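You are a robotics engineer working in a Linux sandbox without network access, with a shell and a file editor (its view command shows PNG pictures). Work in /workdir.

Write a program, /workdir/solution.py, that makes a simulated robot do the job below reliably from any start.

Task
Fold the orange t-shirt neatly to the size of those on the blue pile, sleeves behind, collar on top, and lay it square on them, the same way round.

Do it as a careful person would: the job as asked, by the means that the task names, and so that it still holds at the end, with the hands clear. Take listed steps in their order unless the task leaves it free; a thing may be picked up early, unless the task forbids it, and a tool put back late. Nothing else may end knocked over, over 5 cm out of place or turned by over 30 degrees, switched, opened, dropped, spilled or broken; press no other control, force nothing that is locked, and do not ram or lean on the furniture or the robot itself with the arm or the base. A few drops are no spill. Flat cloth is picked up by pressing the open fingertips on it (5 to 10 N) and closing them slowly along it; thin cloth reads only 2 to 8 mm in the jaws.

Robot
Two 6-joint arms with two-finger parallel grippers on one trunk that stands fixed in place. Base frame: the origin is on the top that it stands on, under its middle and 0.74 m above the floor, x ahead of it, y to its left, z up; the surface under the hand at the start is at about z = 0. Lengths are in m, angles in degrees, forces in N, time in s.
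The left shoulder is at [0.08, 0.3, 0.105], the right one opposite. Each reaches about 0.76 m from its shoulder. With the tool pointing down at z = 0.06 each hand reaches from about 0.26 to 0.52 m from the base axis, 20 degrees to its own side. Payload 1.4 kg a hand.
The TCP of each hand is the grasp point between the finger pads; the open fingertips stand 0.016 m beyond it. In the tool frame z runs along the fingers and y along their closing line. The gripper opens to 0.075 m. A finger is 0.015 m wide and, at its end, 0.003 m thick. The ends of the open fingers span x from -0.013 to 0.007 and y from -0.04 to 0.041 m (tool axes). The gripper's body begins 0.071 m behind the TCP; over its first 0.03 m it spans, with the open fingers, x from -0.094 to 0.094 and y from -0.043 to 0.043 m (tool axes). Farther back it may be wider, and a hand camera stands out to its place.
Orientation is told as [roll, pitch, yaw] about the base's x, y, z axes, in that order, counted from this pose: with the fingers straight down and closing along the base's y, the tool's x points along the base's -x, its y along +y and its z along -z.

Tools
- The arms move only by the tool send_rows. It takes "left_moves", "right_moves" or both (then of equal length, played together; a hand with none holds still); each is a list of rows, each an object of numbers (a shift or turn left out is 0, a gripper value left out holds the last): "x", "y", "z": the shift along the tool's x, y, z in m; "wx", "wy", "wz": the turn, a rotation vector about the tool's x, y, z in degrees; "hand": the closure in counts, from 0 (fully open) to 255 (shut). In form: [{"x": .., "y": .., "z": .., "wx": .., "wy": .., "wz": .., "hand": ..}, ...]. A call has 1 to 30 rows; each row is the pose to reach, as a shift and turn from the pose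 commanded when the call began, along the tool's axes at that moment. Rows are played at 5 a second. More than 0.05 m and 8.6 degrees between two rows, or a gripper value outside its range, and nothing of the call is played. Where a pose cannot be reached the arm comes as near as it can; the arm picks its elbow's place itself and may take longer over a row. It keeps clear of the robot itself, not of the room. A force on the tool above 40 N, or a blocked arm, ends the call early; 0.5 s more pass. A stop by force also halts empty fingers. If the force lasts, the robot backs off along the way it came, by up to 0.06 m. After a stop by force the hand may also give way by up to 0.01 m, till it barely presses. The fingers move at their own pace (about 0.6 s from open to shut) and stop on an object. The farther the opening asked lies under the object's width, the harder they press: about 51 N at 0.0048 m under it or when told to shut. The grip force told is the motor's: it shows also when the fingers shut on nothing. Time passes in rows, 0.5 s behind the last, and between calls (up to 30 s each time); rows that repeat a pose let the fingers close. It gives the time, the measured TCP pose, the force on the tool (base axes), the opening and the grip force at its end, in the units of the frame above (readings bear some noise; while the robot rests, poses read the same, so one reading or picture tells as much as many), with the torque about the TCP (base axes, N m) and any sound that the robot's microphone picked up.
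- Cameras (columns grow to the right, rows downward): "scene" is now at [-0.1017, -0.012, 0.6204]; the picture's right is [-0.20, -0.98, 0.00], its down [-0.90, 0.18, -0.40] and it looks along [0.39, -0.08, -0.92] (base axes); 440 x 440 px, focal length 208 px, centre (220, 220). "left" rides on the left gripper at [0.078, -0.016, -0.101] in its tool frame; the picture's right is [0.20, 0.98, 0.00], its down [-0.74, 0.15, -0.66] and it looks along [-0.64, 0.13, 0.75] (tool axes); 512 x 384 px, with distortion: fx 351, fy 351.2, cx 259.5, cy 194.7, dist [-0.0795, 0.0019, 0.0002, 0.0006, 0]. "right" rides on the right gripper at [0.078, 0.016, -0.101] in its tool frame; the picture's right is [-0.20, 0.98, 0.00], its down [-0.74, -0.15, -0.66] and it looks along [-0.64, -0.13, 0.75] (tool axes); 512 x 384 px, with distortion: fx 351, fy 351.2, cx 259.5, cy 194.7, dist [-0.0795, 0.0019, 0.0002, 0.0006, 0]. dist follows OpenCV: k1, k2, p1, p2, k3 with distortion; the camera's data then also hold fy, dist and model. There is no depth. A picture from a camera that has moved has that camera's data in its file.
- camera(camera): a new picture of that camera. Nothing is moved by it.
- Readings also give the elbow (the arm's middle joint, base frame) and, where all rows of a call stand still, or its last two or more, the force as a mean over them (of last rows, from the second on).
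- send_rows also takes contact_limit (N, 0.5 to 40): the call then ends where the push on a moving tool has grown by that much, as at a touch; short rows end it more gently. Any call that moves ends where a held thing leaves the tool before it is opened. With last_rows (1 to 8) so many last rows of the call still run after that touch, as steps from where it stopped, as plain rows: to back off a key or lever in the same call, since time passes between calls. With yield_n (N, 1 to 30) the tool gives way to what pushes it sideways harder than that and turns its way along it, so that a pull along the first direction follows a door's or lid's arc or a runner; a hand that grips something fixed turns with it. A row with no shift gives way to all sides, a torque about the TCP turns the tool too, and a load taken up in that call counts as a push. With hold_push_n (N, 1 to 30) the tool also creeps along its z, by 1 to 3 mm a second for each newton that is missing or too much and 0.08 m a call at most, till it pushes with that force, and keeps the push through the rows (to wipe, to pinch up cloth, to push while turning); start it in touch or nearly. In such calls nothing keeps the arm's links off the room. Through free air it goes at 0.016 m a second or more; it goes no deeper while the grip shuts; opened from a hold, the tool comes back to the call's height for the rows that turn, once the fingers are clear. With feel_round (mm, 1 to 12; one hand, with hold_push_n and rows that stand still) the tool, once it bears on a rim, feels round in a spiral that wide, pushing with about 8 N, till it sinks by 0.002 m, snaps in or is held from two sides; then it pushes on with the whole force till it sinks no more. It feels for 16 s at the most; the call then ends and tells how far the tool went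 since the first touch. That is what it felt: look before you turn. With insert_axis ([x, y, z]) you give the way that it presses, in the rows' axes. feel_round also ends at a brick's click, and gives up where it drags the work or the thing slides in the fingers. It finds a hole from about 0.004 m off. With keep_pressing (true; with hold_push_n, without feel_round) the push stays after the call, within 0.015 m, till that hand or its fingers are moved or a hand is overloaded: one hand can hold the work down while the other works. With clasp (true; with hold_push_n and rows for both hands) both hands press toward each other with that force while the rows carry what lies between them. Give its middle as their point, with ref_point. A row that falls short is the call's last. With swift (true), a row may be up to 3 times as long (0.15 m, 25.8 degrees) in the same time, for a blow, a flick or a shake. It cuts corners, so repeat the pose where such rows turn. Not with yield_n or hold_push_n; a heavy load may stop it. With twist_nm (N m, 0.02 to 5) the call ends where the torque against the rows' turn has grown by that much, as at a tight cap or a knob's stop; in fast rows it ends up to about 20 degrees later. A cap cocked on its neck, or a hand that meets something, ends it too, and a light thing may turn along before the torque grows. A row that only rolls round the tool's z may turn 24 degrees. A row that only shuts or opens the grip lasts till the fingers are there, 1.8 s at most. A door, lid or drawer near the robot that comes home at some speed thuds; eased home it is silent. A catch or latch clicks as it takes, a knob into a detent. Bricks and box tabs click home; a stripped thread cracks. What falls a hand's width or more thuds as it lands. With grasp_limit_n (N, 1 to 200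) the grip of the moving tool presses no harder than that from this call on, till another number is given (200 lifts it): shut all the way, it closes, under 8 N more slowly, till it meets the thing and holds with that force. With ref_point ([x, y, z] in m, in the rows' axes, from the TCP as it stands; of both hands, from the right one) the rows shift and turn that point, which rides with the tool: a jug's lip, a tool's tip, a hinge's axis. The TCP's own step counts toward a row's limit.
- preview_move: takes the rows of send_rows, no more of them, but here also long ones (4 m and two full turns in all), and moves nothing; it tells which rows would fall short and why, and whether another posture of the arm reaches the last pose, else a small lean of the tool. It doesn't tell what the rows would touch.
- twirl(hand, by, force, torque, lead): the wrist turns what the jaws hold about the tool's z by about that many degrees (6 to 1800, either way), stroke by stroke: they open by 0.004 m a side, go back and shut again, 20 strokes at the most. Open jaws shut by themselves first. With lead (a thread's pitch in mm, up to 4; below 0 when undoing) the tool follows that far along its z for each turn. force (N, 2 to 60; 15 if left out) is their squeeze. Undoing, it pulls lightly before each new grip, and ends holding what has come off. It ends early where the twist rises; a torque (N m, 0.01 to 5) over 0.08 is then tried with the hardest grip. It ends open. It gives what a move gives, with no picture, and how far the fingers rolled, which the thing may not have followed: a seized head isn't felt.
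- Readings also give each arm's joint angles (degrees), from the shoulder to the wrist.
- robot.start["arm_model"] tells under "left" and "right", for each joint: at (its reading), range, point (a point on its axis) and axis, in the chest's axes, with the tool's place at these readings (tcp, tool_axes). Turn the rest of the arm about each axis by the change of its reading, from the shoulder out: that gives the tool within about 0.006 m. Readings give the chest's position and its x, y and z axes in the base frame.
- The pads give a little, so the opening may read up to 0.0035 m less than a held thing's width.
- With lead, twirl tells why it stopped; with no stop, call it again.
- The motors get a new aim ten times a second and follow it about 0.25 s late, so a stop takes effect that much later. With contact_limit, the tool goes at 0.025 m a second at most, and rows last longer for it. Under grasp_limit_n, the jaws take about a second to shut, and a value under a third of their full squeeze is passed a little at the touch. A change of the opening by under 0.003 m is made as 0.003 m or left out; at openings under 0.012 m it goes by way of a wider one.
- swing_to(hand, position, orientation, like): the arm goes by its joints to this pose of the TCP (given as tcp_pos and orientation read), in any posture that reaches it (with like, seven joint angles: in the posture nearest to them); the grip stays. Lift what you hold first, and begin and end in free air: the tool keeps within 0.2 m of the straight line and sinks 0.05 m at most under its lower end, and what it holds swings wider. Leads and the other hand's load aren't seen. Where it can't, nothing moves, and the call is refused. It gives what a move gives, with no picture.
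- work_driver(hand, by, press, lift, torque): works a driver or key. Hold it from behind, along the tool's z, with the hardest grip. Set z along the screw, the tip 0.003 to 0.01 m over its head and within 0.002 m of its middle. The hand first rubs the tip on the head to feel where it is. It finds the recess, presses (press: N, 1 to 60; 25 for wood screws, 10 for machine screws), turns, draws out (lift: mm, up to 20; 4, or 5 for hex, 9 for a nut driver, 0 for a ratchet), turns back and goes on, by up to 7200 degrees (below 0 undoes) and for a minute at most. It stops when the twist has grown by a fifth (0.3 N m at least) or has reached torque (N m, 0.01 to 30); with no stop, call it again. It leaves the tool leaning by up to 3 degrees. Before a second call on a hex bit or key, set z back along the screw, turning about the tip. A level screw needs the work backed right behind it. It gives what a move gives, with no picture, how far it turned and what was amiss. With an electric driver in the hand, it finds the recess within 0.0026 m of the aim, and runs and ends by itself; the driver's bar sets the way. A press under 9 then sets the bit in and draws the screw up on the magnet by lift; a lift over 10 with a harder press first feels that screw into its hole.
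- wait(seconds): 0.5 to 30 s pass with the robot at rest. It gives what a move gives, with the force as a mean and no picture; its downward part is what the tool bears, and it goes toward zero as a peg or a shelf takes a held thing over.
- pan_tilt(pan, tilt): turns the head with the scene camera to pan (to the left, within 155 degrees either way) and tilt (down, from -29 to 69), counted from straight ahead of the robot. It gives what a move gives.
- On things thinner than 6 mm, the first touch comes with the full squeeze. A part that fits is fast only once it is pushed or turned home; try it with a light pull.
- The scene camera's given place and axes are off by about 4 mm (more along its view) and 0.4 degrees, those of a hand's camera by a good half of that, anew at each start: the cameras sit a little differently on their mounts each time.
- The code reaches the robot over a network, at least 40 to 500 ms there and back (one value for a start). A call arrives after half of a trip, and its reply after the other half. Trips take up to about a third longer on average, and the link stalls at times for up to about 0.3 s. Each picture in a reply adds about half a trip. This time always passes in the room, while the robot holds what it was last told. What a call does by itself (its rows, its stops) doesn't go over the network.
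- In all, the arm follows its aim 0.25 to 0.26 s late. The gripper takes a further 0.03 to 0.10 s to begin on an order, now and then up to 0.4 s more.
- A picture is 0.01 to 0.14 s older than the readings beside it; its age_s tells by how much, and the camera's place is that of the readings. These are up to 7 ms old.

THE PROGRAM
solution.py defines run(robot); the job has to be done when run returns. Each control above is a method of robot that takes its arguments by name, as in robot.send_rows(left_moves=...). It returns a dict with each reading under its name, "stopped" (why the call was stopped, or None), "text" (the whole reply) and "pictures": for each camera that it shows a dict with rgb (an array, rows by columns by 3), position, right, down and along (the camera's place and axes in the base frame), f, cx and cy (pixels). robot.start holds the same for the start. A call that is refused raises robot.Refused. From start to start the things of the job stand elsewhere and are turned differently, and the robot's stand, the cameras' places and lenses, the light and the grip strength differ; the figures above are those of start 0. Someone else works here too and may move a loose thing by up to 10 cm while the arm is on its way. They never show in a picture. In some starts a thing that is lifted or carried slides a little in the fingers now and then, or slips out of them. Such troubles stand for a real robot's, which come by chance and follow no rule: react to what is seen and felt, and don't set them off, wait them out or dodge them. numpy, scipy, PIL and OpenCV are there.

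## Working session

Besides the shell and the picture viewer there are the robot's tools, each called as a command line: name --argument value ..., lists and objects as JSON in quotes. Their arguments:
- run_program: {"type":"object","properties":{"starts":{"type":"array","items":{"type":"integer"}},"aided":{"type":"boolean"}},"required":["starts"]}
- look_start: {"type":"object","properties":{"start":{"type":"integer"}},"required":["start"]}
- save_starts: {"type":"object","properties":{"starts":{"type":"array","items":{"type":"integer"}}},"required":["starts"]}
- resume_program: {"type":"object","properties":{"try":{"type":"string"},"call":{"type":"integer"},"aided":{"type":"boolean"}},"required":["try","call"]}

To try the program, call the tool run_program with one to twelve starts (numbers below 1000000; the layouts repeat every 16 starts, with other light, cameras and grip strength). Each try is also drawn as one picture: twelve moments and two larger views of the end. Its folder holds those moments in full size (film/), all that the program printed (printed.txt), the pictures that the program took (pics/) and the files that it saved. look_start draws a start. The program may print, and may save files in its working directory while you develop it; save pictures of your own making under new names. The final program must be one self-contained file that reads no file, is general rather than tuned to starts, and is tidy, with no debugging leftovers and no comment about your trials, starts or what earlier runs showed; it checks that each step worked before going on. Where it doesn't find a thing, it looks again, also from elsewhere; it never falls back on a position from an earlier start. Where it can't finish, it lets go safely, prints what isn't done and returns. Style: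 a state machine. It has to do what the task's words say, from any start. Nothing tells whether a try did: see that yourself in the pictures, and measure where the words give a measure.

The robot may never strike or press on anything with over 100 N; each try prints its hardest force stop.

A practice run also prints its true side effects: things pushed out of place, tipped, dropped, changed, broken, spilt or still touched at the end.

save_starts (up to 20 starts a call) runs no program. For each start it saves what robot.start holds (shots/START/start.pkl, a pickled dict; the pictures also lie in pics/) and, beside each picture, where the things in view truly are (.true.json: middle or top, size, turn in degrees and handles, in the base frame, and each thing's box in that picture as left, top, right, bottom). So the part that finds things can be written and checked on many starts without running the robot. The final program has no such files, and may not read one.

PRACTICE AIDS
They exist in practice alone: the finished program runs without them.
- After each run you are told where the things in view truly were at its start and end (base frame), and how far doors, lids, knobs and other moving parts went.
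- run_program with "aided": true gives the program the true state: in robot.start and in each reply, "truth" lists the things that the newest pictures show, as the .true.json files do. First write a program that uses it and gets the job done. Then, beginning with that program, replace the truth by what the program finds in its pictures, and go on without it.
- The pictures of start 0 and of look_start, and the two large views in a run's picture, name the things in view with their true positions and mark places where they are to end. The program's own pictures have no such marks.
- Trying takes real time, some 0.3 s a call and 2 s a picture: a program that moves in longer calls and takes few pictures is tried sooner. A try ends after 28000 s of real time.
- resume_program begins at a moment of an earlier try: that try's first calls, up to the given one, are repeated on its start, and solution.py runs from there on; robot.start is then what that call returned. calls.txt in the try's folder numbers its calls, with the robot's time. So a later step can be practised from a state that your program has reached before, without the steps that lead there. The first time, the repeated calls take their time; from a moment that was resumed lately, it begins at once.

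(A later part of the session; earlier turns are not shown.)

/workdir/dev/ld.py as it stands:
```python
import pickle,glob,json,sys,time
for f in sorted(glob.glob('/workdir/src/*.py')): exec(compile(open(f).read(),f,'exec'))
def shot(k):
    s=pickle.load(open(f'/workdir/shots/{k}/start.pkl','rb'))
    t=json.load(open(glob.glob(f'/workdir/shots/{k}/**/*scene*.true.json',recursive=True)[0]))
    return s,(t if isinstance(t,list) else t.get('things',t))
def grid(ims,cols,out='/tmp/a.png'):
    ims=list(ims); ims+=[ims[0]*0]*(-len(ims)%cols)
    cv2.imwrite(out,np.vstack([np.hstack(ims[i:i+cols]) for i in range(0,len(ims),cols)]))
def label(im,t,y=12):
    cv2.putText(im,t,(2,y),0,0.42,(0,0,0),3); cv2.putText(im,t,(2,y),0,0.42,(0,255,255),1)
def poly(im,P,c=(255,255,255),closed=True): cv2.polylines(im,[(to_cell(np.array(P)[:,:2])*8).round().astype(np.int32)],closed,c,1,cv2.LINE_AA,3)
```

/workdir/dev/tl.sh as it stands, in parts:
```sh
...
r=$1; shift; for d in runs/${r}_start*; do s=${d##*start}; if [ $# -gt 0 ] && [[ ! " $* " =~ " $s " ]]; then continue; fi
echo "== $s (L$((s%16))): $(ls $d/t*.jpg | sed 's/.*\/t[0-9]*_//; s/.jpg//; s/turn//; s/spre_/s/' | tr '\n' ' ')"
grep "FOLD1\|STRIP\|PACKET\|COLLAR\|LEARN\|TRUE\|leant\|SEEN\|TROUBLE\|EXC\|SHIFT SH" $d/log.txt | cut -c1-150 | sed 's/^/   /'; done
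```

run_program --starts '[280,296,312,283,299,315,285,301,317,272,277,287]' --aided true

```text
start 280: the program ran to its end; ended at 742 s after 319 calls; force stops 0; side effects: trial pile was pushed out of place; picture: runs/110_start280/film.png
truly, at the start (base frame, m): orange t-shirt middle [0.347, 0.228, 0.028], its own corners (two of the hem, then the upper outer ends) [[0.41, 0.211, 0.002], [0.381, 0.298, 0.002], [0.35, 0.325, 0.001], [0.392, 0.146, 0.001]], the middle of its top edge [0.247, 0.248, 0.002], 21% lying open; folded blue t-shirt middle [0.226, -0.108, 0.031], turned 109.0 degrees; folded blue t-shirt middle [0.218, -0.118, 0.01], turned 106.0 degrees
truly, at the end (base frame, m): orange t-shirt middle [0.214, -0.119, 0.051], its own corners (two of the hem, then the upper outer ends) [[0.165, -0.188, 0.048], [0.149, -0.085, 0.05], [0.143, -0.083, 0.044], [0.186, -0.167, 0.056]], the middle of its top edge [0.099, -0.11, 0.043], 31% lying open; folded blue t-shirt middle [0.208, -0.169, 0.031], turned 106.0 degrees; folded blue t-shirt middle [0.218, -0.118, 0.01], turned 106.0 degrees
The shirt is folded and lies square on the pile.

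start 296: the program ran to its end; ended at 761 s after 438 calls; force stops 1, the hardest at 40 N; side effects: none; picture: runs/110_start296/film.png
truly, at the start (base frame, m): orange t-shirt middle [0.347, 0.228, 0.028], its own corners (two of the hem, then the upper outer ends) [[0.41, 0.211, 0.002], [0.381, 0.298, 0.002], [0.35, 0.325, 0.001], [0.392, 0.146, 0.001]], the middle of its top edge [0.247, 0.248, 0.002], 21% lying open; folded blue t-shirt middle [0.226, -0.108, 0.031], turned 109.0 degrees; folded blue t-shirt middle [0.218, -0.118, 0.01], turned 106.0 degrees
truly, at the end (base frame, m): orange t-shirt middle [0.264, 0.22, 0.008], its own corners (two of the hem, then the upper outer ends) [[0.32, 0.437, 0.007], [0.355, 0.405, 0.015], [0.178, 0.158, 0.023], [0.291, 0.134, 0.006]], the middle of its top edge [0.199, 0.031, 0.002], 49% lying open; folded blue t-shirt middle [0.217, -0.11, 0.031], turned 115.0 degrees; folded blue t-shirt middle [0.216, -0.118, 0.01], turned 107.0 degrees
fold_first_side: a move ended early: stopped in row 7 (left hand): the held thing left the tool; the commanded pose is now the measured one
fold_across: the hands cannot fold the strip where it lies
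fold_across: the hands cannot fold the strip where it lies
fold_across: the hands cannot fold the strip where it lies
fold_across: the hands cannot fold the strip where it lies
CAP

start 312: the program ran to its end; ended at 732 s after 441 calls; force stops 2, the hardest at 40 N; side effects: none; picture: runs/110_start312/film.png
truly, at the start (base frame, m): orange t-shirt middle [0.347, 0.228, 0.028], its own corners (two of the hem, then the upper outer ends) [[0.41, 0.211, 0.002], [0.381, 0.298, 0.002], [0.35, 0.325, 0.001], [0.392, 0.146, 0.001]], the middle of its top edge [0.247, 0.248, 0.002], 21% lying open; folded blue t-shirt middle [0.226, -0.108, 0.031], turned 109.0 degrees; folded blue t-shirt middle [0.218, -0.118, 0.01], turned 106.0 degrees
truly, at the end (base frame, m): orange t-shirt middle [0.358, 0.2, 0.005], its own corners (two of the hem, then the upper outer ends) [[0.511, 0.395, 0.002], [0.286, 0.435, 0.005], [0.333, 0.103, 0.007], [0.539, 0.075, 0.004]], the middle of its top edge [0.283, 0.019, 0.002], 82% lying open; folded blue t-shirt middle [0.226, -0.108, 0.031], turned 109.0 degrees; folded blue t-shirt middle [0.218, -0.118, 0.01], turned 106.0 degrees
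spread: a move ended early: stopped in row 1 (right hand): the held thing left the tool; the commanded pose is now the measured one
fold_second_side: the fingers keep closing on nothing
CAP

start 283: the program ran to its end; ended at 787 s after 431 calls; force stops 3, the hardest at 40 N; side effects: none; picture: runs/110_start283/film.png
truly, at the start (base frame, m): orange t-shirt middle [0.16, 0.06, 0.028], its own corners (two of the hem, then the upper outer ends) [[0.184, 0.121, 0.002], [0.094, 0.101, 0.002], [0.064, 0.074, 0.001], [0.246, 0.096, 0.001]], the middle of its top edge [0.13, -0.037, 0.002], 21% lying open; folded blue t-shirt middle [0.587, 0.073, 0.031], turned 165.0 degrees; folded blue t-shirt middle [0.587, 0.064, 0.01], turned 162.0 degrees
truly, at the end (base frame, m): orange t-shirt middle [0.616, 0.088, 0.053], its own corners (two of the hem, then the upper outer ends) [[0.634, 0.023, 0.05], [0.58, -0.001, 0.052], [0.599, 0.005, 0.055], [0.71, 0.107, 0.017]], the middle of its top edge [0.603, -0.022, 0.044], 30% lying open; folded blue t-shirt middle [0.598, 0.085, 0.031], turned 165.0 degrees
turn_over: a move ended early: it fell short
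assess: it found no way there; nothing moved
carry: the arms would come too near each other
CAP

start 299: the program ran to its end; ended at 732 s after 375 calls; force stops 1, the hardest at 40 N; side effects: none; picture: runs/110_start299/film.png
truly, at the start (base frame, m): orange t-shirt middle [0.16, 0.06, 0.028], its own corners (two of the hem, then the upper outer ends) [[0.184, 0.121, 0.002], [0.094, 0.101, 0.002], [0.064, 0.074, 0.001], [0.246, 0.096, 0.001]], the middle of its top edge [0.13, -0.037, 0.002], 21% lying open; folded blue t-shirt middle [0.587, 0.073, 0.031], turned 165.0 degrees; folded blue t-shirt middle [0.587, 0.064, 0.01], turned 162.0 degrees
truly, at the end (base frame, m): orange t-shirt middle [0.26, -0.106, 0.007], its own corners (two of the hem, then the upper outer ends) [[0.34, -0.142, 0.008], [0.168, -0.283, 0.016], [0.489, -0.166, 0.005], [0.119, 0.101, 0.009]], the middle of its top edge [0.344, 0.052, 0.002], 67% lying open
spread: a move ended early: stopped in row 15 (left hand): the held thing left the tool; the commanded pose is now the measured one
CAP

start 315: the program ran to its end; ended at 478 s after 272 calls; force stops 1, the hardest at 40 N; side effects: none; picture: runs/110_start315/film.png
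truly, at the start (base frame, m): orange t-shirt middle [0.16, 0.06, 0.028], its own corners (two of the hem, then the upper outer ends) [[0.184, 0.121, 0.002], [0.094, 0.101, 0.002], [0.064, 0.074, 0.001], [0.246, 0.096, 0.001]], the middle of its top edge [0.13, -0.037, 0.002], 21% lying open; folded blue t-shirt middle [0.587, 0.073, 0.031], turned 165.0 degrees; folded blue t-shirt middle [0.587, 0.064, 0.01], turned 162.0 degrees
truly, at the end (base frame, m): orange t-shirt middle [0.573, 0.085, 0.054], its own corners (two of the hem, then the upper outer ends) [[0.585, -0.017, 0.052], [0.554, -0.002, 0.056], [0.59, 0.065, 0.064], [0.56, 0.051, 0.054]], the middle of its top edge [0.554, -0.019, 0.049], 27% lying open; folded blue t-shirt middle [0.587, 0.074, 0.031], turned 165.0 degrees
The shirt is folded and lies square on the pile.

start 285: the program ran to its end; ended at 754 s after 433 calls; force stops 0; side effects: none; picture: runs/110_start285/film.png
truly, at the start (base frame, m): orange t-shirt middle [0.205, 0.106, 0.028], its own corners (two of the hem, then the upper outer ends) [[0.27, 0.109, 0.002], [0.215, 0.183, 0.002], [0.178, 0.199, 0.001], [0.273, 0.042, 0.001]], the middle of its top edge [0.103, 0.094, 0.002], 20% lying open; folded blue t-shirt middle [0.277, -0.289, 0.031], turned 109.0 degrees; folded blue t-shirt middle [0.268, -0.299, 0.01], turned 106.0 degrees
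truly, at the end (base frame, m): orange t-shirt middle [0.286, -0.297, 0.053], its own corners (two of the hem, then the upper outer ends) [[0.224, -0.378, 0.053], [0.195, -0.298, 0.053], [0.217, -0.315, 0.049], [0.219, -0.336, 0.05]], the middle of its top edge [0.178, -0.309, 0.048], 30% lying open; folded blue t-shirt middle [0.277, -0.289, 0.031], turned 109.0 degrees; folded blue t-shirt middle [0.268, -0.299, 0.01], turned 106.0 degrees
fold_across: the arms would come too near each other
CAP

start 301: the program ran to its end; ended at 826 s after 461 calls; force stops 0; side effects: none; picture: runs/110_start301/film.png
truly, at the start (base frame, m): orange t-shirt middle [0.205, 0.106, 0.028], its own corners (two of the hem, then the upper outer ends) [[0.27, 0.109, 0.002], [0.215, 0.183, 0.002], [0.178, 0.199, 0.001], [0.273, 0.042, 0.001]], the middle of its top edge [0.103, 0.094, 0.002], 20% lying open; folded blue t-shirt middle [0.277, -0.289, 0.031], turned 109.0 degrees; folded blue t-shirt middle [0.268, -0.299, 0.01], turned 106.0 degrees
truly, at the end (base frame, m): orange t-shirt middle [0.289, -0.286, 0.053], its own corners (two of the hem, then the upper outer ends) [[0.219, -0.338, 0.051], [0.193, -0.235, 0.049], [0.19, -0.286, 0.043], [0.227, -0.306, 0.048]], the middle of its top edge [0.183, -0.319, 0.044], 30% lying open; folded blue t-shirt middle [0.277, -0.289, 0.031], turned 109.0 degrees; folded blue t-shirt middle [0.268, -0.299, 0.01], turned 106.0 degrees
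CAP

start 317: the program ran to its end; ended at 726 s after 345 calls; force stops 0; side effects: none; picture: runs/110_start317/film.png
truly, at the start (base frame, m): orange t-shirt middle [0.205, 0.106, 0.028], its own corners (two of the hem, then the upper outer ends) [[0.27, 0.109, 0.002], [0.215, 0.183, 0.002], [0.178, 0.199, 0.001], [0.273, 0.042, 0.001]], the middle of its top edge [0.103, 0.094, 0.002], 20% lying open; folded blue t-shirt middle [0.277, -0.289, 0.031], turned 109.0 degrees; folded blue t-shirt middle [0.268, -0.299, 0.01], turned 106.0 degrees
truly, at the end (base frame, m): orange t-shirt middle [0.326, 0.022, 0.0], its own corners (two of the hem, then the upper outer ends) [[0.447, -0.199, 0.002], [0.47, 0.02, -0.118], [0.278, 0.097, 0.008], [0.12, -0.104, 0.012]], the middle of its top edge [0.164, 0.142, 0.003], 72% lying open; folded blue t-shirt middle [0.277, -0.289, 0.031], turned 109.0 degrees; folded blue t-shirt middle [0.268, -0.299, 0.01], turned 106.0 degrees
inspect: the hands cannot carry the shirt to the pile
inspect: the hands cannot carry the shirt to the pile
inspect: the hands cannot carry the shirt to the pile
CAP

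start 272: the program ran to its end; ended at 732 s after 407 calls; force stops 0; side effects: none; picture: runs/110_start272/film.png
truly, at the start (base frame, m): orange t-shirt middle [0.203, -0.054, 0.028], its own corners (two of the hem, then the upper outer ends) [[0.143, -0.027, 0.002], [0.159, -0.118, 0.002], [0.186, -0.149, 0.001], [0.17, 0.034, 0.001]], the middle of its top edge [0.299, -0.088, 0.002], 20% lying open; folded blue t-shirt middle [0.266, 0.238, 0.031], turned -60.0 degrees; folded blue t-shirt middle [0.272, 0.243, 0.01], turned -62.0 degrees
truly, at the end (base frame, m): orange t-shirt middle [0.341, -0.096, 0.004], its own corners (two of the hem, then the upper outer ends) [[0.508, -0.294, 0.002], [0.272, -0.331, 0.007], [0.344, -0.003, 0.012], [0.512, 0.062, 0.008]], the middle of its top edge [0.278, 0.094, 0.002], 79% lying open; folded blue t-shirt middle [0.266, 0.238, 0.031], turned -60.0 degrees; folded blue t-shirt middle [0.272, 0.243, 0.01], turned -62.0 degrees
CAP

start 277: the program ran to its end; ended at 730 s after 431 calls; force stops 0; side effects: none; picture: runs/110_start277/film.png
truly, at the start (base frame, m): orange t-shirt middle [0.285, 0.068, 0.028], its own corners (two of the hem, then the upper outer ends) [[0.35, 0.059, 0.002], [0.31, 0.142, 0.002], [0.276, 0.164, 0.001], [0.34, -0.007, 0.001]], the middle of its top edge [0.184, 0.075, 0.002], 20% lying open; folded blue t-shirt middle [0.315, -0.233, 0.031], turned 67.0 degrees; folded blue t-shirt middle [0.306, -0.238, 0.01], turned 64.0 degrees
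truly, at the end (base frame, m): orange t-shirt middle [0.336, 0.112, 0.006], its own corners (two of the hem, then the upper outer ends) [[0.219, 0.319, 0.006], [0.446, 0.287, 0.002], [0.435, 0.085, 0.001], [0.126, -0.04, 0.006]], the middle of its top edge [0.369, -0.066, 0.002], 80% lying open; folded blue t-shirt middle [0.315, -0.234, 0.031], turned 67.0 degrees; folded blue t-shirt middle [0.306, -0.239, 0.01], turned 64.0 degrees
CAP

start 287: the program ran to its end; ended at 326 s after 145 calls; force stops 0; side effects: none; picture: runs/110_start287/film.png
truly, at the start (base frame, m): orange t-shirt middle [0.281, 0.118, 0.028], its own corners (two of the hem, then the upper outer ends) [[0.341, 0.092, 0.002], [0.326, 0.182, 0.002], [0.299, 0.213, 0.001], [0.313, 0.031, 0.001]], the middle of its top edge [0.185, 0.153, 0.002], 21% lying open; folded blue t-shirt middle [0.286, -0.184, 0.031], turned 89.0 degrees; folded blue t-shirt middle [0.276, -0.186, 0.01], turned 87.0 degrees
truly, at the end (base frame, m): orange t-shirt middle [0.294, -0.182, 0.054], its own corners (two of the hem, then the upper outer ends) [[0.198, -0.185, 0.048], [0.209, -0.153, 0.051], [0.28, -0.154, 0.053], [0.273, -0.161, 0.058]], the middle of its top edge [0.183, -0.184, 0.048], 28% lying open; folded blue t-shirt middle [0.286, -0.184, 0.031], turned 89.0 degrees; folded blue t-shirt middle [0.276, -0.186, 0.01], turned 87.0 degrees
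The shirt is folded and lies square on the pile.
```

```bash
cd /workdir; cat dev/tl.sh; for d in runs/110_*; do echo "== $d L$(( ${d##*start} % 16 ))"; ls $d | grep '^t.*jpg' | grep -v watch | sed 's/^t[0-9]*_//;s/.jpg//' | tr '\n' ' '; echo; grep -E "WIDTH|FOLD1|STRIP|CROSSED|PACKET|COLLAR|LEARN|TROUBLE|CARRY|SEEN" $d/log.txt | grep -v "no carry" | cut -c1-150; done
```

```text
#!/bin/bash
# tl.sh RUN [starts]: timelines
r=$1; shift; for d in runs/${r}_start*; do s=${d##*start}; if [ $# -gt 0 ] && [[ ! " $* " =~ " $s " ]]; then continue; fi
echo "== $s (L$((s%16))): $(ls $d/t*.jpg | sed 's/.*\/t[0-9]*_//; s/.jpg//; s/turn//; s/spre_/s/' | tr '\n' ' ')"
grep "FOLD1\|STRIP\|PACKET\|COLLAR\|LEARN\|TRUE\|leant\|SEEN\|TROUBLE\|EXC\|SHIFT SH" $d/log.txt | cut -c1-150 | sed 's/^/   /'; done
== runs/110_start272 L0
spre_0.28D spre_0.55U spre_0.47U turn23_0.83D turn12_1.03U fold_1.26U second_0.52 spre_0.52D spre_0.40D turn12_0.90U turn01_0.80U turn32_1.07U turn01_0.85D turn32_0.75U turn01_0.72D turn32_0.71U spre_0.74D turn32_0.73U spre_0.63D spre_0.66U spre_0.71D turn32_0.70U spre_0.67D turn12_0.78U fold_0.93U second_0.79 turn12_0.79D fold_0.97U second_0.87 strip spre_0.44D turn03_0.79U 
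#5 t5 WIDTH 0.163
#92 t177 FOLD1 fit 0.52 edge [0.068 0.011] sleeve -0.237 0.131 hem -0.157 0.374
#339 t614 FOLD1 fit 0.79 edge [0.062 0.06 ] sleeve -0.244 0.101 hem -0.139 0.418
#368 t663 FOLD1 fit 0.87 edge [0.093 0.08 ] sleeve -0.242 0.101 hem -0.159 0.433
#381 t686 STRIP [ 0.301 -0.155] 108.0 0.424 x 0.150 fill 0.98 over 0.010
== runs/110_start277 L5
spre_0.30D turn01_0.75D turn32_0.73U turn21_1.02D turn30_1.17D fold_0.93U second_0.75 turn30_0.75D fold_0.85U second_0.69 turn30_0.68D spre_0.69U turn01_0.76D turn32_0.57U turn21_1.05D turn30_1.18D fold_0.94U second_0.74 turn30_0.74D spre_0.73U turn01_0.87D spre_0.52U turn45_0.76D turn23_0.92D turn21_0.89D turn30_0.92D fold_0.96U second_0.78 turn30_0.78D fold_0.89U second_0.74 turn30_0.74D spre_0.69U 
#5 t5 WIDTH 0.163
#100 t188 FOLD1 fit 0.75 edge [0.08  0.089] sleeve -0.233 0.135 hem -0.160 0.426
#133 t239 FOLD1 fit 0.69 edge [0.067 0.087] sleeve -0.227 0.145 hem -0.159 0.421
#237 t411 FOLD1 fit 0.74 edge [0.068 0.078] sleeve -0.230 0.143 hem -0.153 0.421
#371 t633 FOLD1 fit 0.78 edge [0.08  0.082] sleeve -0.238 0.135 hem -0.161 0.419
#404 t684 FOLD1 fit 0.74 edge [0.071 0.077] sleeve -0.225 0.150 hem -0.154 0.421
== runs/110_start280 L8
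spre_0.30D spre_0.58D spre_0.64D spre_0.48D turn45_0.91D turn23_0.85D turn21_1.08D turn30_1.19D fold_0.98U second_0.79 strip crossed packet packet packet spre_0.39U spre_0.43U fold_1.28U second_0.83 turn30_0.83D fold_0.99U second_0.84 strip crossed packet packet packet packet 
#5 t6 WIDTH 0.14600000000000002
#146 t302 FOLD1 fit 0.79 edge [0.061 0.086] sleeve -0.240 0.120 hem -0.159 0.424
#156 t322 STRIP [0.303 0.253] -94.0 0.422 x 0.166 fill 0.98 over 0.013
#170 t355 CROSSED 0.229 x 0.182 fill 0.97 over 0.010
#171 t355 PACKET 0.228 x 0.182 fill 0.97 over 0.010 print True miss 0.476 off [0.18 0.24] turn -115
#171 t355 COLLAR 0.009
#171 t355 CARRY left [0.28 0.18] -22.0 z [0.245 0.19  0.005 0.02 ] cost 6.3 (carry 6.3, as is 6.5) tilts [40, 7] tries 2
#176 t374 PACKET 0.230 x 0.184 fill 0.96 over 0.012 print True miss 0.347 off [0.159 0.244] turn -42
#176 t374 COLLAR 0.020
#176 t374 CARRY 0 [0.294 0.177] -24.0 z [0.245 0.16  0.005 0.02 ] cost 5.0 (carry 5.0, as is 4.5) tilts [40, 8] tries 3
#191 t419 SEEN (array([ 0.009, -0.003]), '3')
#193 t423 SEEN (array([0.01, 0.  ]), '0')
#196 t429 PACKET 0.201 x 0.236 fill 0.92 over 0.008 print True miss 0.045 off [0.014 0.013] turn -5
#196 t429 COLLAR 0.036
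#196 t429 LEARN [ 0.008  0.008 -0.058] 0.142 0.013963515888742492
#219 t481 WIDTH 0.14600000000000002
#236 t530 FOLD1 fit 0.83 edge [0.048 0.065] sleeve -0.244 0.109 hem -0.158 0.427
#269 t592 FOLD1 fit 0.84 edge [0.079 0.087] sleeve -0.236 0.123 hem -0.160 0.422
#279 t611 STRIP [0.269 0.241] -112.0 0.420 x 0.167 fill 0.99 over 0.008
#294 t642 CROSSED 0.241 x 0.172 fill 0.96 over 0.011
#295 t642 PACKET 0.241 x 0.172 fill 0.97 over 0.012 print True miss 0.538 off [0.105 0.296] turn -120
#295 t642 COLLAR 0.002
#295 t642 CARRY left [0.28 0.16] -25.0 z [0.245 0.16  0.005 0.02 ] cost 6.7 (carry 6.7, as is 28.2) tilts [40, 13] tries 8
#300 t672 PACKET 0.237 x 0.173 fill 0.96 over 0.009 print True miss 0.398 off [0.138 0.261] turn -53
#300 t672 COLLAR 0.003
#300 t672 CARRY left [0.28 0.14] -5.0 z [0.245 0.175 0.005 0.02 ] cost 5.9 (carry 5.8, as is 4.7) tilts [40, 9] tries 8
#305 t704 PACKET 0.238 x 0.175 fill 0.96 over 0.007 print True miss 0.337 off [0.139 0.249] turn -34
#305 t704 COLLAR 0.001
#305 t704 CARRY 0 [0.288 0.153] -22.0 z [0.245 0.175 0.005 0.02 ] cost 4.8 (carry 4.8, as is 4.4) tilts [40, 9] tries 2
#314 t732 SEEN (array([-0.001,  0.013]), '-2')
#316 t736 SEEN (array([0.002, 0.003]), '2')
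#319 t741 PACKET 0.225 x 0.203 fill 0.95 over 0.012 print True miss 0.020 off [-0.004  0.009] turn -2
#319 t741 COLLAR 0.010
== runs/110_start283 L11
spre_0.33D spre_0.49D turn10_0.67U turn23_0.59D turn10_0.67U turn23_0.86D spre_0.62U turn23_0.78D turn12_0.82U fold_1.01U second_0.79 strip crossed packet packet spre_0.39U spre_0.49D turn01_0.73D turn32_0.91U spre_0.71D turn01_0.74D spre_0.67U spre_0.61D spre_0.58U spre_0.41D turn12_0.86U fold_1.15U second_0.76 strip crossed packet packet packet packet 
#5 t5 WIDTH 0.163
#159 t280 FOLD1 fit 0.79 edge [0.068 0.083] sleeve -0.242 0.103 hem -0.152 0.425
#169 t295 STRIP [ 0.27  -0.057] 117.0 0.416 x 0.177 fill 0.99 over 0.014
#184 t322 CROSSED 0.203 x 0.181 fill 0.98 over 0.009
#189 t331 PACKET 0.227 x 0.181 fill 0.97 over 0.010 print True miss 0.342 off [-0.208  0.236] turn 43
#189 t331 COLLAR 0.001
#189 t331 CARRY 0 [ 0.286 -0.087] 119.0 z [0.1   0.22  0.005 0.15 ] cost 1.7 (carry 1.7, as is 1.7) tilts [26, 13] tries 0
#198 t354 SEEN None
#201 t358 PACKET 0.216 x 0.211 fill 0.96 over 0.015 print True miss 0.030 off [-0.019  0.013] turn -2
#201 t358 COLLAR 0.003
#201 t358 LEARN [-0.011  0.008 -0.026] 0.15422751342922167 0.006647355989468348
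#251 t445 TROUBLE a move ended early: it fell short
#255 t456 TROUBLE it found no way there; nothing moved
#378 t663 FOLD1 fit 0.76 edge [0.071 0.085] sleeve -0.238 0.111 hem -0.156 0.420
#388 t679 STRIP [ 0.268 -0.051] 116.0 0.417 x 0.174 fill 0.99 over 0.010
#403 t711 CROSSED 0.232 x 0.183 fill 0.94 over 0.012
#404 t711 PACKET 0.232 x 0.183 fill 0.95 over 0.012 print True miss 0.366 off [-0.191  0.262] turn 42
#404 t711 COLLAR 0.011
#404 t711 CARRY right [ 0.3  -0.14] 100.0 z [0.1   0.22  0.005 0.15 ] cost 3.8 (carry 3.7, as is 4.4) tilts [13, 12] tries 1
#409 t733 PACKET 0.231 x 0.182 fill 0.96 over 0.012 print True miss 0.291 off [-0.245  0.234] turn 24
#409 t733 COLLAR 0.012
#409 t733 CARRY 0 [ 0.298 -0.128] 102.0 z [0.1   0.22  0.005 0.15 ] cost 2.5 (carry 2.5, as is 2.5) tilts [13, 12] tries 0
#415 t750 TROUBLE the arms would come too near each other
#419 t758 PACKET 0.230 x 0.186 fill 0.95 over 0.009 print True miss 0.300 off [-0.249  0.227] turn 25
#419 t758 COLLAR 0.010
#419 t758 CARRY 0 [ 0.304 -0.134] 104.0 z [0.1   0.22  0.005 0.15 ] cost 2.5 (carry 2.5, as is 2.5) tilts [12, 38] tries 0
#428 t783 SEEN None
#431 t787 PACKET 0.219 x 0.206 fill 0.94 over 0.011 print True miss 0.027 off [ 0.003 -0.019] turn 0
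#431 t787 COLLAR 0.021
#431 t787 LEARN [-0.009 -0.003 -0.026] 0.14739382574339552 0.011842220921007424
== runs/110_start285 L13
spre_0.31D turn01_0.73D spre_0.64U spre_0.60D turn45_0.75D turn23_0.94D turn21_0.82D turn10_0.83D turn30_0.89D fold_0.90U second_0.83 strip crossed packet spre_0.40D spre_0.39D spre_0.42U turn23_0.95D spre_0.82U turn54_0.67U turn23_0.89D turn54_0.75U turn23_0.79D turn54_1.06U turn32_0.77U turn30_1.16U fold_1.24U second_0.82 strip strip crossed packet packet packet 
#5 t5 WIDTH 0.14600000000000002
#146 t264 FOLD1 fit 0.83 edge [0.083 0.057] sleeve -0.239 0.113 hem -0.155 0.428
#156 t280 STRIP [0.24  0.082] -104.0 0.414 x 0.155 fill 0.98 over 0.010
#171 t307 CROSSED 0.217 x 0.164 fill 0.99 over 0.007
#172 t307 PACKET 0.217 x 0.164 fill 0.99 over 0.006 print True miss 0.580 off [0.082 0.35 ] turn -127
#172 t307 COLLAR 0.034
#371 t629 FOLD1 fit 0.82 edge [0.088 0.081] sleeve -0.257 0.107 hem -0.158 0.428
#381 t645 STRIP [0.245 0.077] -105.0 0.427 x 0.163 fill 1.00 over 0.010
#390 t657 TROUBLE the arms would come too near each other
#393 t663 STRIP [0.244 0.079] -106.0 0.423 x 0.163 fill 0.99 over 0.009
#410 t697 CROSSED 0.223 x 0.169 fill 0.98 over 0.009
#411 t697 PACKET 0.223 x 0.169 fill 0.98 over 0.009 print True miss 0.590 off [0.078 0.356] turn -131
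#411 t697 COLLAR 0.006
#411 t697 CARRY left [0.24 0.02] -22.0 z [0.245 0.22  0.005 0.02 ] cost 6.4 (carry 6.3, as is 27.2) tilts [40, 13] tries 3
#416 t716 PACKET 0.225 x 0.168 fill 0.98 over 0.008 print True miss 0.404 off [0.07  0.312] turn -36
#416 t716 COLLAR 0.018
#416 t716 CARRY 0 [0.241 0.023] -17.0 z [0.245 0.22  0.005 0.02 ] cost 4.4 (carry 4.4, as is 4.4) tilts [40, 13] tries 0
#425 t740 SEEN (array([ 0.004, -0.005]), '10')
#427 t743 SEEN (array([ 0.005, -0.007]), '5')
#429 t746 SEEN (array([ 0.002, -0.003]), '5')
#433 t754 PACKET 0.218 x 0.217 fill 0.92 over 0.011 print True miss 0.026 off [0.003 0.002] turn -5
#433 t754 COLLAR 0.007
#433 t754 LEARN [ 0.002  0.001 -0.058] 0.142 0.005253613394545498
== runs/110_start287 L15
spre_0.29D turn45_0.76D spre_0.59D turn21_1.19D turn30_1.23D fold_0.93U second_0.82 strip crossed packet packet packet packet 
#5 t6 WIDTH 0.163
#96 t204 FOLD1 fit 0.82 edge [0.076 0.084] sleeve -0.242 0.111 hem -0.162 0.429
#106 t223 STRIP [0.281 0.175] -100.0 0.427 x 0.171 fill 0.99 over 0.010
#120 t253 CROSSED 0.217 x 0.182 fill 1.00 over 0.009
#121 t253 PACKET 0.218 x 0.181 fill 1.00 over 0.008 print True miss 0.497 off [-0.011  0.273] turn -106
#121 t253 COLLAR 0.012
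#121 t253 CARRY left [0.2  0.08] -40.0 z [0.17  0.19  0.025 0.08 ] cost 4.4 (carry 4.4, as is 24.5) tilts [38, 12] tries 2
#126 t273 PACKET 0.221 x 0.177 fill 0.99 over 0.010 print True miss 0.341 off [-0.076  0.257] turn -34
#126 t273 COLLAR 0.012
#126 t273 CARRY left [0.22 0.12] -30.0 z [0.17  0.19  0.025 0.08 ] cost 3.9 (carry 3.8, as is 2.7) tilts [25, 21] tries 4
#131 t293 PACKET 0.221 x 0.177 fill 0.99 over 0.010 print True miss 0.364 off [-0.058  0.289] turn -30
#131 t293 COLLAR 0.010
#131 t293 CARRY 0 [0.221 0.11 ] -31.0 z [0.17  0.19  0.025 0.08 ] cost 3.1 (carry 3.1, as is 3.1) tilts [28, 17] tries 0
#140 t316 SEEN (array([-0.008,  0.004]), '4')
#142 t319 SEEN (array([0., 0.]), '1')
#145 t325 PACKET 0.216 x 0.188 fill 0.97 over 0.008 print True miss 0.011 off [ 0.    -0.002] turn -2
#145 t325 COLLAR 0.012
== runs/110_start296 L8
spre_0.30D spre_0.44U spre_0.49D spre_0.43D spre_0.61U turn30_1.35D fold_0.94U spre_0.41D turn45_0.75D turn23_0.94D turn30_1.09U fold_1.14U second_0.82 strip strip crossed packet packet spre_0.42D spre_0.47D spre_0.87D spre_0.68D turn12_0.94U turn23_0.87U turn30_0.83U turn30_0.87U spre_0.78U spre_0.71U turn30_0.81D fold_0.89U second_0.83 strip strip strip 
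#5 t5 WIDTH 0.14600000000000002
#114 t213 TROUBLE a move ended early: stopped in row 7 (left hand): the held thing left the tool; the commanded pose is now the measured one
#206 t359 FOLD1 fit 0.82 edge [0.084 0.061] sleeve -0.240 0.108 hem -0.158 0.428
#216 t375 STRIP [0.276 0.238] -108.0 0.426 x 0.170 fill 0.99 over 0.010
#216 t375 TROUBLE the hands cannot fold the strip where it lies
#219 t378 STRIP [0.276 0.238] -108.0 0.425 x 0.171 fill 0.99 over 0.011
#234 t409 CROSSED 0.242 x 0.185 fill 0.94 over 0.013
#235 t409 PACKET 0.242 x 0.185 fill 0.94 over 0.013 print True miss 0.543 off [0.207 0.297] turn -134
#235 t409 COLLAR 0.003
#235 t409 CARRY left [0.28 0.18] -27.0 z [0.245 0.19  0.005 0.02 ] cost 6.6 (carry 6.6, as is 29.3) tilts [35, 9] tries 3
#240 t428 PACKET 0.228 x 0.186 fill 0.98 over 0.012 print True miss 0.345 off [0.176 0.233] turn -46
#240 t428 COLLAR 0.001
#421 t735 FOLD1 fit 0.83 edge [0.09  0.091] sleeve -0.242 0.126 hem -0.167 0.418
#431 t752 STRIP [0.274 0.229] -112.0 0.424 x 0.173 fill 0.98 over 0.010
#431 t752 TROUBLE the hands cannot fold the strip where it lies
#434 t755 STRIP [0.274 0.229] -112.0 0.424 x 0.173 fill 0.99 over 0.010
#434 t755 TROUBLE the hands cannot fold the strip where it lies
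#437 t758 STRIP [0.274 0.229] -112.0 0.423 x 0.173 fill 0.99 over 0.010
#437 t758 TROUBLE the hands cannot fold the strip where it lies
== runs/110_start299 L11
spre_0.33D spre_0.70D spre_0.56D turn54_1.01D turn23_0.73D turn10_0.92U turn21_0.83D turn23_0.83D turn12_0.91U fold_0.95U second_0.79 strip crossed packet packet packet spre_0.37U spre_0.45U spre_0.39D spre_0.51D turn01_0.71D turn32_1.01U turn45_1.01D turn23_0.94D turn03_0.91D turn12_0.98D fold_0.82U second_0.72 spre_0.72D 
#5 t6 WIDTH 0.163
#150 t289 FOLD1 fit 0.79 edge [0.072 0.098] sleeve -0.239 0.121 hem -0.157 0.426
#160 t307 STRIP [ 0.281 -0.065] 118.0 0.407 x 0.180 fill 0.99 over 0.013
#175 t341 CROSSED 0.234 x 0.176 fill 0.95 over 0.010
#176 t341 PACKET 0.234 x 0.175 fill 0.96 over 0.009 print True miss 0.378 off [-0.206  0.258] turn 47
#176 t341 COLLAR 0.020
#176 t341 CARRY right [ 0.36 -0.14] 105.0 z [0.1   0.22  0.005 0.15 ] cost 2.0 (carry 2.0, as is 2.1) tilts [12, 13] tries 0
#181 t354 PACKET 0.236 x 0.177 fill 0.96 over 0.010 print True miss 0.307 off [-0.247  0.17 ] turn 31
#181 t354 COLLAR 0.019
#181 t354 CARRY 0 [ 0.355 -0.129] 107.0 z [0.1   0.22  0.005 0.15 ] cost 0.8 (carry 0.8, as is 0.8) tilts [8, 35] tries 0
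#189 t375 SEEN None
#192 t380 PACKET 0.241 x 0.228 fill 0.94 over 0.012 print True miss 0.037 off [-0.006 -0.013] turn -2
#192 t380 COLLAR 0.006
#192 t380 LEARN [-0.004 -0.008 -0.021] 0.14740627196668613 -0.005968671188151059
#231 t477 TROUBLE a move ended early: stopped in row 15 (left hand): the held thing left the tool; the commanded pose is now the measured one
#363 t710 FOLD1 fit 0.72 edge [0.082 0.072] sleeve -0.236 0.118 hem -0.161 0.419
== runs/110_start301 L13
spre_0.31D spre_0.64D spre_0.50D turn54_0.85U turn32_0.77U turn30_1.21U turn21_0.99U spre_0.91D spre_0.62D spre_0.70U spre_0.69D spre_0.55U spre_0.39D spre_0.53U spre_0.48D spre_0.51U spre_0.55D spre_0.56D spre_0.51D spre_0.54D spre_0.71D turn23_0.79D turn45_0.66D turn23_0.73D turn21_0.95D turn10_0.85D turn30_1.05D fold_0.83U second_0.81 strip crossed packet packet packet 
#5 t5 WIDTH 0.14600000000000002
#413 t726 FOLD1 fit 0.81 edge [0.063 0.085] sleeve -0.246 0.110 hem -0.150 0.432
#423 t742 STRIP [0.233 0.135] -105.0 0.422 x 0.160 fill 0.98 over 0.014
#438 t770 CROSSED 0.234 x 0.167 fill 0.99 over 0.012
#439 t770 PACKET 0.234 x 0.166 fill 0.99 over 0.012 print True miss 0.599 off [0.052 0.362] turn -128
#439 t770 COLLAR 0.007
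#439 t770 CARRY left [0.24 0.  ] -22.0 z [0.245 0.22  0.005 0.02 ] cost 6.4 (carry 6.3, as is 27.1) tilts [40, 13] tries 2
#444 t789 PACKET 0.234 x 0.169 fill 0.98 over 0.011 print True miss 0.394 off [0.061 0.297] turn -37
#444 t789 COLLAR 0.016
#444 t789 CARRY 0 [0.239 0.007] -19.0 z [0.245 0.22  0.005 0.02 ] cost 4.4 (carry 4.4, as is 4.4) tilts [40, 13] tries 0
#453 t813 SEEN (array([ 0.007, -0.   ]), '6')
#455 t816 SEEN (array([ 0.009, -0.002]), '7')
#457 t819 SEEN (array([ 0.007, -0.002]), '4')
#461 t826 PACKET 0.224 x 0.211 fill 0.95 over 0.014 print True miss 0.032 off [0.008 0.003] turn -10
#461 t826 COLLAR 0.029
#461 t826 LEARN [ 0.005  0.002 -0.08 ] 0.142 0.0024021357493759776
== runs/110_start312 L8
spre_0.30D spre_0.55D spre_0.64D turn30_0.77U fold_0.89U second_0.70 turn30_0.69D fold_0.90U second_0.78 turn30_0.78D fold_0.85U second_0.66 spre_0.66D spre_0.55D spre_0.40D spre_0.48D spre_0.42D spre_0.48D spre_0.57D spre_0.50D spre_0.65U turn45_0.79D turn23_0.95D turn21_1.20D turn30_1.08D fold_0.95U second_0.79 second_0.75 turn30_0.75D fold_0.86U second_0.69 turn30_0.69D 
#5 t5 WIDTH 0.14600000000000002
#87 t160 FOLD1 fit 0.70 edge [0.05  0.084] sleeve -0.237 0.137 hem -0.159 0.408
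#122 t213 FOLD1 fit 0.78 edge [0.082 0.084] sleeve -0.238 0.133 hem -0.160 0.426
#155 t265 FOLD1 fit 0.66 edge [0.071 0.086] sleeve -0.206 0.170 hem -0.161 0.422
#227 t381 TROUBLE a move ended early: stopped in row 1 (right hand): the held thing left the tool; the commanded pose is now the measured one
#375 t626 FOLD1 fit 0.79 edge [0.069 0.09 ] sleeve -0.240 0.127 hem -0.163 0.428
#388 t650 TROUBLE the fingers keep closing on nothing
#394 t656 FOLD1 fit 0.75 edge [0.072 0.094] sleeve -0.228 0.143 hem -0.159 0.423
#426 t709 FOLD1 fit 0.69 edge [0.068 0.09 ] sleeve -0.225 0.146 hem -0.159 0.426
== runs/110_start315 L11
spre_0.33D spre_0.81D turn54_0.88U turn23_0.89D turn12_1.15U fold_1.19U second_0.83 strip crossed packet packet spre_0.41U spre_0.35U spre_0.41D spre_0.51U turn23_0.89D turn12_1.29U fold_1.30U second_0.87 strip crossed packet packet 
#5 t5 WIDTH 0.163
#94 t171 FOLD1 fit 0.83 edge [0.095 0.078] sleeve -0.243 0.112 hem -0.161 0.428
#104 t186 STRIP [ 0.277 -0.042] 111.0 0.426 x 0.169 fill 0.99 over 0.013
#118 t210 CROSSED 0.230 x 0.173 fill 0.99 over 0.013
#119 t210 PACKET 0.231 x 0.173 fill 0.99 over 0.012 print True miss 0.349 off [-0.218  0.252] turn 38
#119 t210 COLLAR 0.008
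#119 t210 CARRY 0 [ 0.288 -0.064] 113.0 z [0.1   0.22  0.005 0.15 ] cost 1.5 (carry 1.5, as is 1.5) tilts [20, 9] tries 0
#128 t234 SEEN None
#131 t237 PACKET 0.246 x 0.200 fill 0.88 over 0.014 print True miss 0.050 off [ 0.02  -0.039] turn 2
#131 t237 COLLAR 0.024
#131 t237 LEARN [ 0.012 -0.02   0.026] 0.15849238001272667 -0.008632214349041961
#229 t404 FOLD1 fit 0.87 edge [0.081 0.083] sleeve -0.245 0.100 hem -0.156 0.424
#239 t420 STRIP [ 0.28  -0.036] 113.0 0.422 x 0.170 fill 1.00 over 0.012
#253 t441 CROSSED 0.214 x 0.176 fill 0.97 over 0.012
#258 t450 PACKET 0.216 x 0.178 fill 0.98 over 0.010 print True miss 0.309 off [-0.266  0.187] turn 20
#258 t450 COLLAR 0.001
#258 t450 CARRY 0 [ 0.344 -0.131] 96.0 z [0.1   0.22  0.005 0.15 ] cost 0.7 (carry 0.7, as is 0.7) tilts [11, 40] tries 0
#267 t471 SEEN None
#272 t478 PACKET 0.211 x 0.209 fill 0.97 over 0.012 print True miss 0.020 off [-0.001  0.009] turn 0
#272 t478 COLLAR 0.018
== runs/110_start317 L13
spre_0.31D turn45_0.70D turn23_0.60D turn21_1.02D turn30_1.23D fold_0.96U second_0.84 strip crossed packet packet packet spre_0.39D spre_0.45D spre_0.59D spre_0.50D turn54_0.86D turn23_0.91D turn21_0.81D turn30_1.36D fold_0.94U second_0.88 strip crossed packet packet packet spre_0.40U spre_0.42D spre_0.54D 
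#5 t5 WIDTH 0.14600000000000002
#97 t182 FOLD1 fit 0.84 edge [0.072 0.08 ] sleeve -0.245 0.114 hem -0.164 0.428
#107 t198 STRIP [0.243 0.071] -107.0 0.423 x 0.154 fill 0.99 over 0.010
#121 t224 CROSSED 0.218 x 0.152 fill 0.97 over 0.015
#122 t224 PACKET 0.218 x 0.153 fill 0.97 over 0.015 print True miss 0.593 off [0.08  0.365] turn -130
#122 t224 COLLAR 0.025
#122 t224 TROUBLE the hands cannot carry the shirt to the pile
#125 t257 PACKET 0.218 x 0.153 fill 0.97 over 0.015 print True miss 0.593 off [0.08  0.366] turn -130
#125 t257 COLLAR 0.026
#125 t257 TROUBLE the hands cannot carry the shirt to the pile
#128 t290 PACKET 0.218 x 0.152 fill 0.97 over 0.015 print True miss 0.593 off [0.08  0.366] turn -130
#128 t290 COLLAR 0.025
#128 t290 TROUBLE the hands cannot carry the shirt to the pile
#257 t548 FOLD1 fit 0.88 edge [0.081 0.082] sleeve -0.240 0.109 hem -0.158 0.431
#267 t565 STRIP [0.251 0.072] -105.0 0.423 x 0.161 fill 1.00 over 0.010
#281 t592 CROSSED 0.218 x 0.168 fill 0.98 over 0.012
#282 t592 PACKET 0.218 x 0.167 fill 0.98 over 0.013 print True miss 0.590 off [0.098 0.358] turn -125
#282 t592 COLLAR 0.027
#282 t592 CARRY left [0.24 0.02] -22.0 z [0.245 0.22  0.005 0.02 ] cost 6.3 (carry 6.2, as is 27.0) tilts [40, 13] tries 3
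#287 t613 PACKET 0.213 x 0.165 fill 0.98 over 0.013 print True miss 0.403 off [0.063 0.309] turn -38
#287 t613 COLLAR 0.016
#287 t613 CARRY 0 [0.239 0.018] -19.0 z [0.245 0.22  0.005 0.02 ] cost 4.4 (carry 4.4, as is 4.4) tilts [40, 13] tries 0
#296 t638 SEEN (array([ 0.006, -0.003]), '11')
#298 t641 SEEN (array([ 0.005, -0.004]), '7')
#300 t644 SEEN (array([ 0.006, -0.005]), '5')
#304 t652 PACKET 0.209 x 0.214 fill 0.93 over 0.011 print True miss 0.031 off [0.004 0.002] turn -8
#304 t652 COLLAR 0.006
#304 t652 LEARN [ 0.003  0.001 -0.08 ] 0.142 0.010198002052149685
```

```bash
cd /workdir; cat dev/onp.py dev/sheet.py; python3 dev/onp.py 110 240 bs
```

```text
# onp.py RUN size [starts]: the packet before the carry, each SEEN picture and the result on the pile (pile's collar down)
exec(open('/workdir/dev/ld.py').read()); import re,os
run,S,mode=sys.argv[1],int(sys.argv[2]),sys.argv[3]; ims=[]
ds=[d for r in run.split(',') for d in sorted(glob.glob(f'/workdir/runs/{r}_*'),key=lambda d:int(d.split('start')[1])) if len(sys.argv)<5 or d.split('start')[1] in sys.argv[4:]]
def crop(d,n,ctr,ax,z,P=None,txt=''):
    c=pickle.load(open(d+'/cam%03d.pkl'%n,'rb')); p=c['pic']; t=[x for x in c['truth'] or [] if 'orange' in x['name']]; R=0.165
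    if ctr is None: m=orange_patch(top_view(p,z)); ctr=MAP_XY[m].mean(0); ax=enclosing_oblong(MAP_XY[m][::3],np.array(t[0]['neck'])[:2]-ctr).axis
    g=np.linspace(-R,R,S); XY=ctr+g[:,None,None]*ax+g[None,:,None]*left_of(ax)
    px=project(p,np.dstack([XY,np.full((S,S),z)]))-0.5; im=cv2.remap(np.ascontiguousarray(p['rgb'][...,::-1]),px.astype(np.float32),None,cv2.INTER_LANCZOS4)
    im=np.clip(im*(225/np.percentile(im[...,2],85)),0,255).astype(np.uint8); f=lambda q:tuple(int(v) for v in (np.array([left_of(ax),ax])@(np.array(q[:2])-ctr)+R)/(2*R)*S)
    if P is not None: cv2.polylines(im,[np.array([f(q) for q in P.corners()])],True,(255,255,255),1)
    if t:
        for q,col in zip(t[0]['own_corners']+[t[0]['neck']],[(0,255,0)]*2+[(255,255,0)]*2+[(255,0,255)]): cv2.circle(im,f(q),2,col,-1)
    label(im,'s%s #%d %s'%(d.split('start')[1],n,txt)+(' t%.0f'%(1000*t[0]['top_z']) if t else '')); return im
for d in ds:
    L=open(d+'/log.txt').read().split('\n'); P=None; last=None; seen=[]
    for l in L:
        m=re.search(r' pile \[\s*(\S+)\s+(\S+?)\s*\] (\S+) (\S+) (\S+)',l)
        if m and 'TRUE' not in l: v=[float(x) for x in m.groups()]; P=Oblong(v[:2],direction(np.radians(v[2])),v[3],v[4])
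        if ' SEEN ' in l: seen.append(int(l[1:].split()[0]))
        if ' PACKET ' in l:
            n=int(l[1:].split()[0]); miss=float(l.split('miss ')[1].split()[0])
            if miss<0.15:
                row=[crop(d,last,None,None,0.014)] if 'b' in mode and last else []
                if 's' in mode: row+=[crop(d,k,P.centre,P.axis,0.056,P,'seen') for k in seen]
                row+=[crop(d,n,P.centre,P.axis,0.056,P,'m%.0f'%(1000*miss))]
                if 's' in mode: row=row+[0*row[0]]*(5-len(row))
                ims+=row; seen=[]
            last=n
grid(ims,min(len(ims),5 if 's' in mode else 1780//S))
import sys,glob,cv2,numpy as np,re
# sheet.py RUN pattern width starts... : one row per start
run,pat,w=sys.argv[1],sys.argv[2],int(sys.argv[3]); starts=sys.argv[4:] or sorted((d.split('start')[-1] for d in glob.glob(f'/workdir/runs/{run}_*')),key=int)
cols=1760//w; cells=[]
for s in starts:
    fs=[f for f in sorted(glob.glob(f'/workdir/runs/{run}_*start{s}/t*.jpg')) if re.search(pat,f.split('/')[-1])]
    row=[]
    for f in fs:
        im=cv2.imread(f); h=int(w*0.72); k=min(w/im.shape[1],h/im.shape[0]); im=cv2.resize(im,None,fx=k,fy=k,interpolation=cv2.INTER_AREA if k<1 else cv2.INTER_CUBIC)[:h,:w]
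        c=np.zeros((h,w,3),np.uint8); c[:im.shape[0],:im.shape[1]]=im
        t=f's{s} '+f.split('/')[-1][1:-4]; cv2.putText(c,t,(2,12),0,0.45,(0,0,0),3); cv2.putText(c,t,(2,12),0,0.45,(0,255,255),1); row.append(c)
    cells.append(row)
n=max(map(len,cells)); blank=np.zeros((int(w*0.72),w,3),np.uint8)
if n<=cols//2 or n==1:
    flat=[c for r in cells for c in r+[blank]*(n-len(r))]; cols=cols//n*n
else:
    cols=min(cols,n); flat=[c for r in cells for c in r+[blank]*(-len(r)%cols)]
flat+=[blank]*(-len(flat)%cols)
cv2.imwrite('/tmp/a.png',np.vstack([np.hstack(flat[i:i+cols]) for i in range(0,len(flat),cols)]))
```

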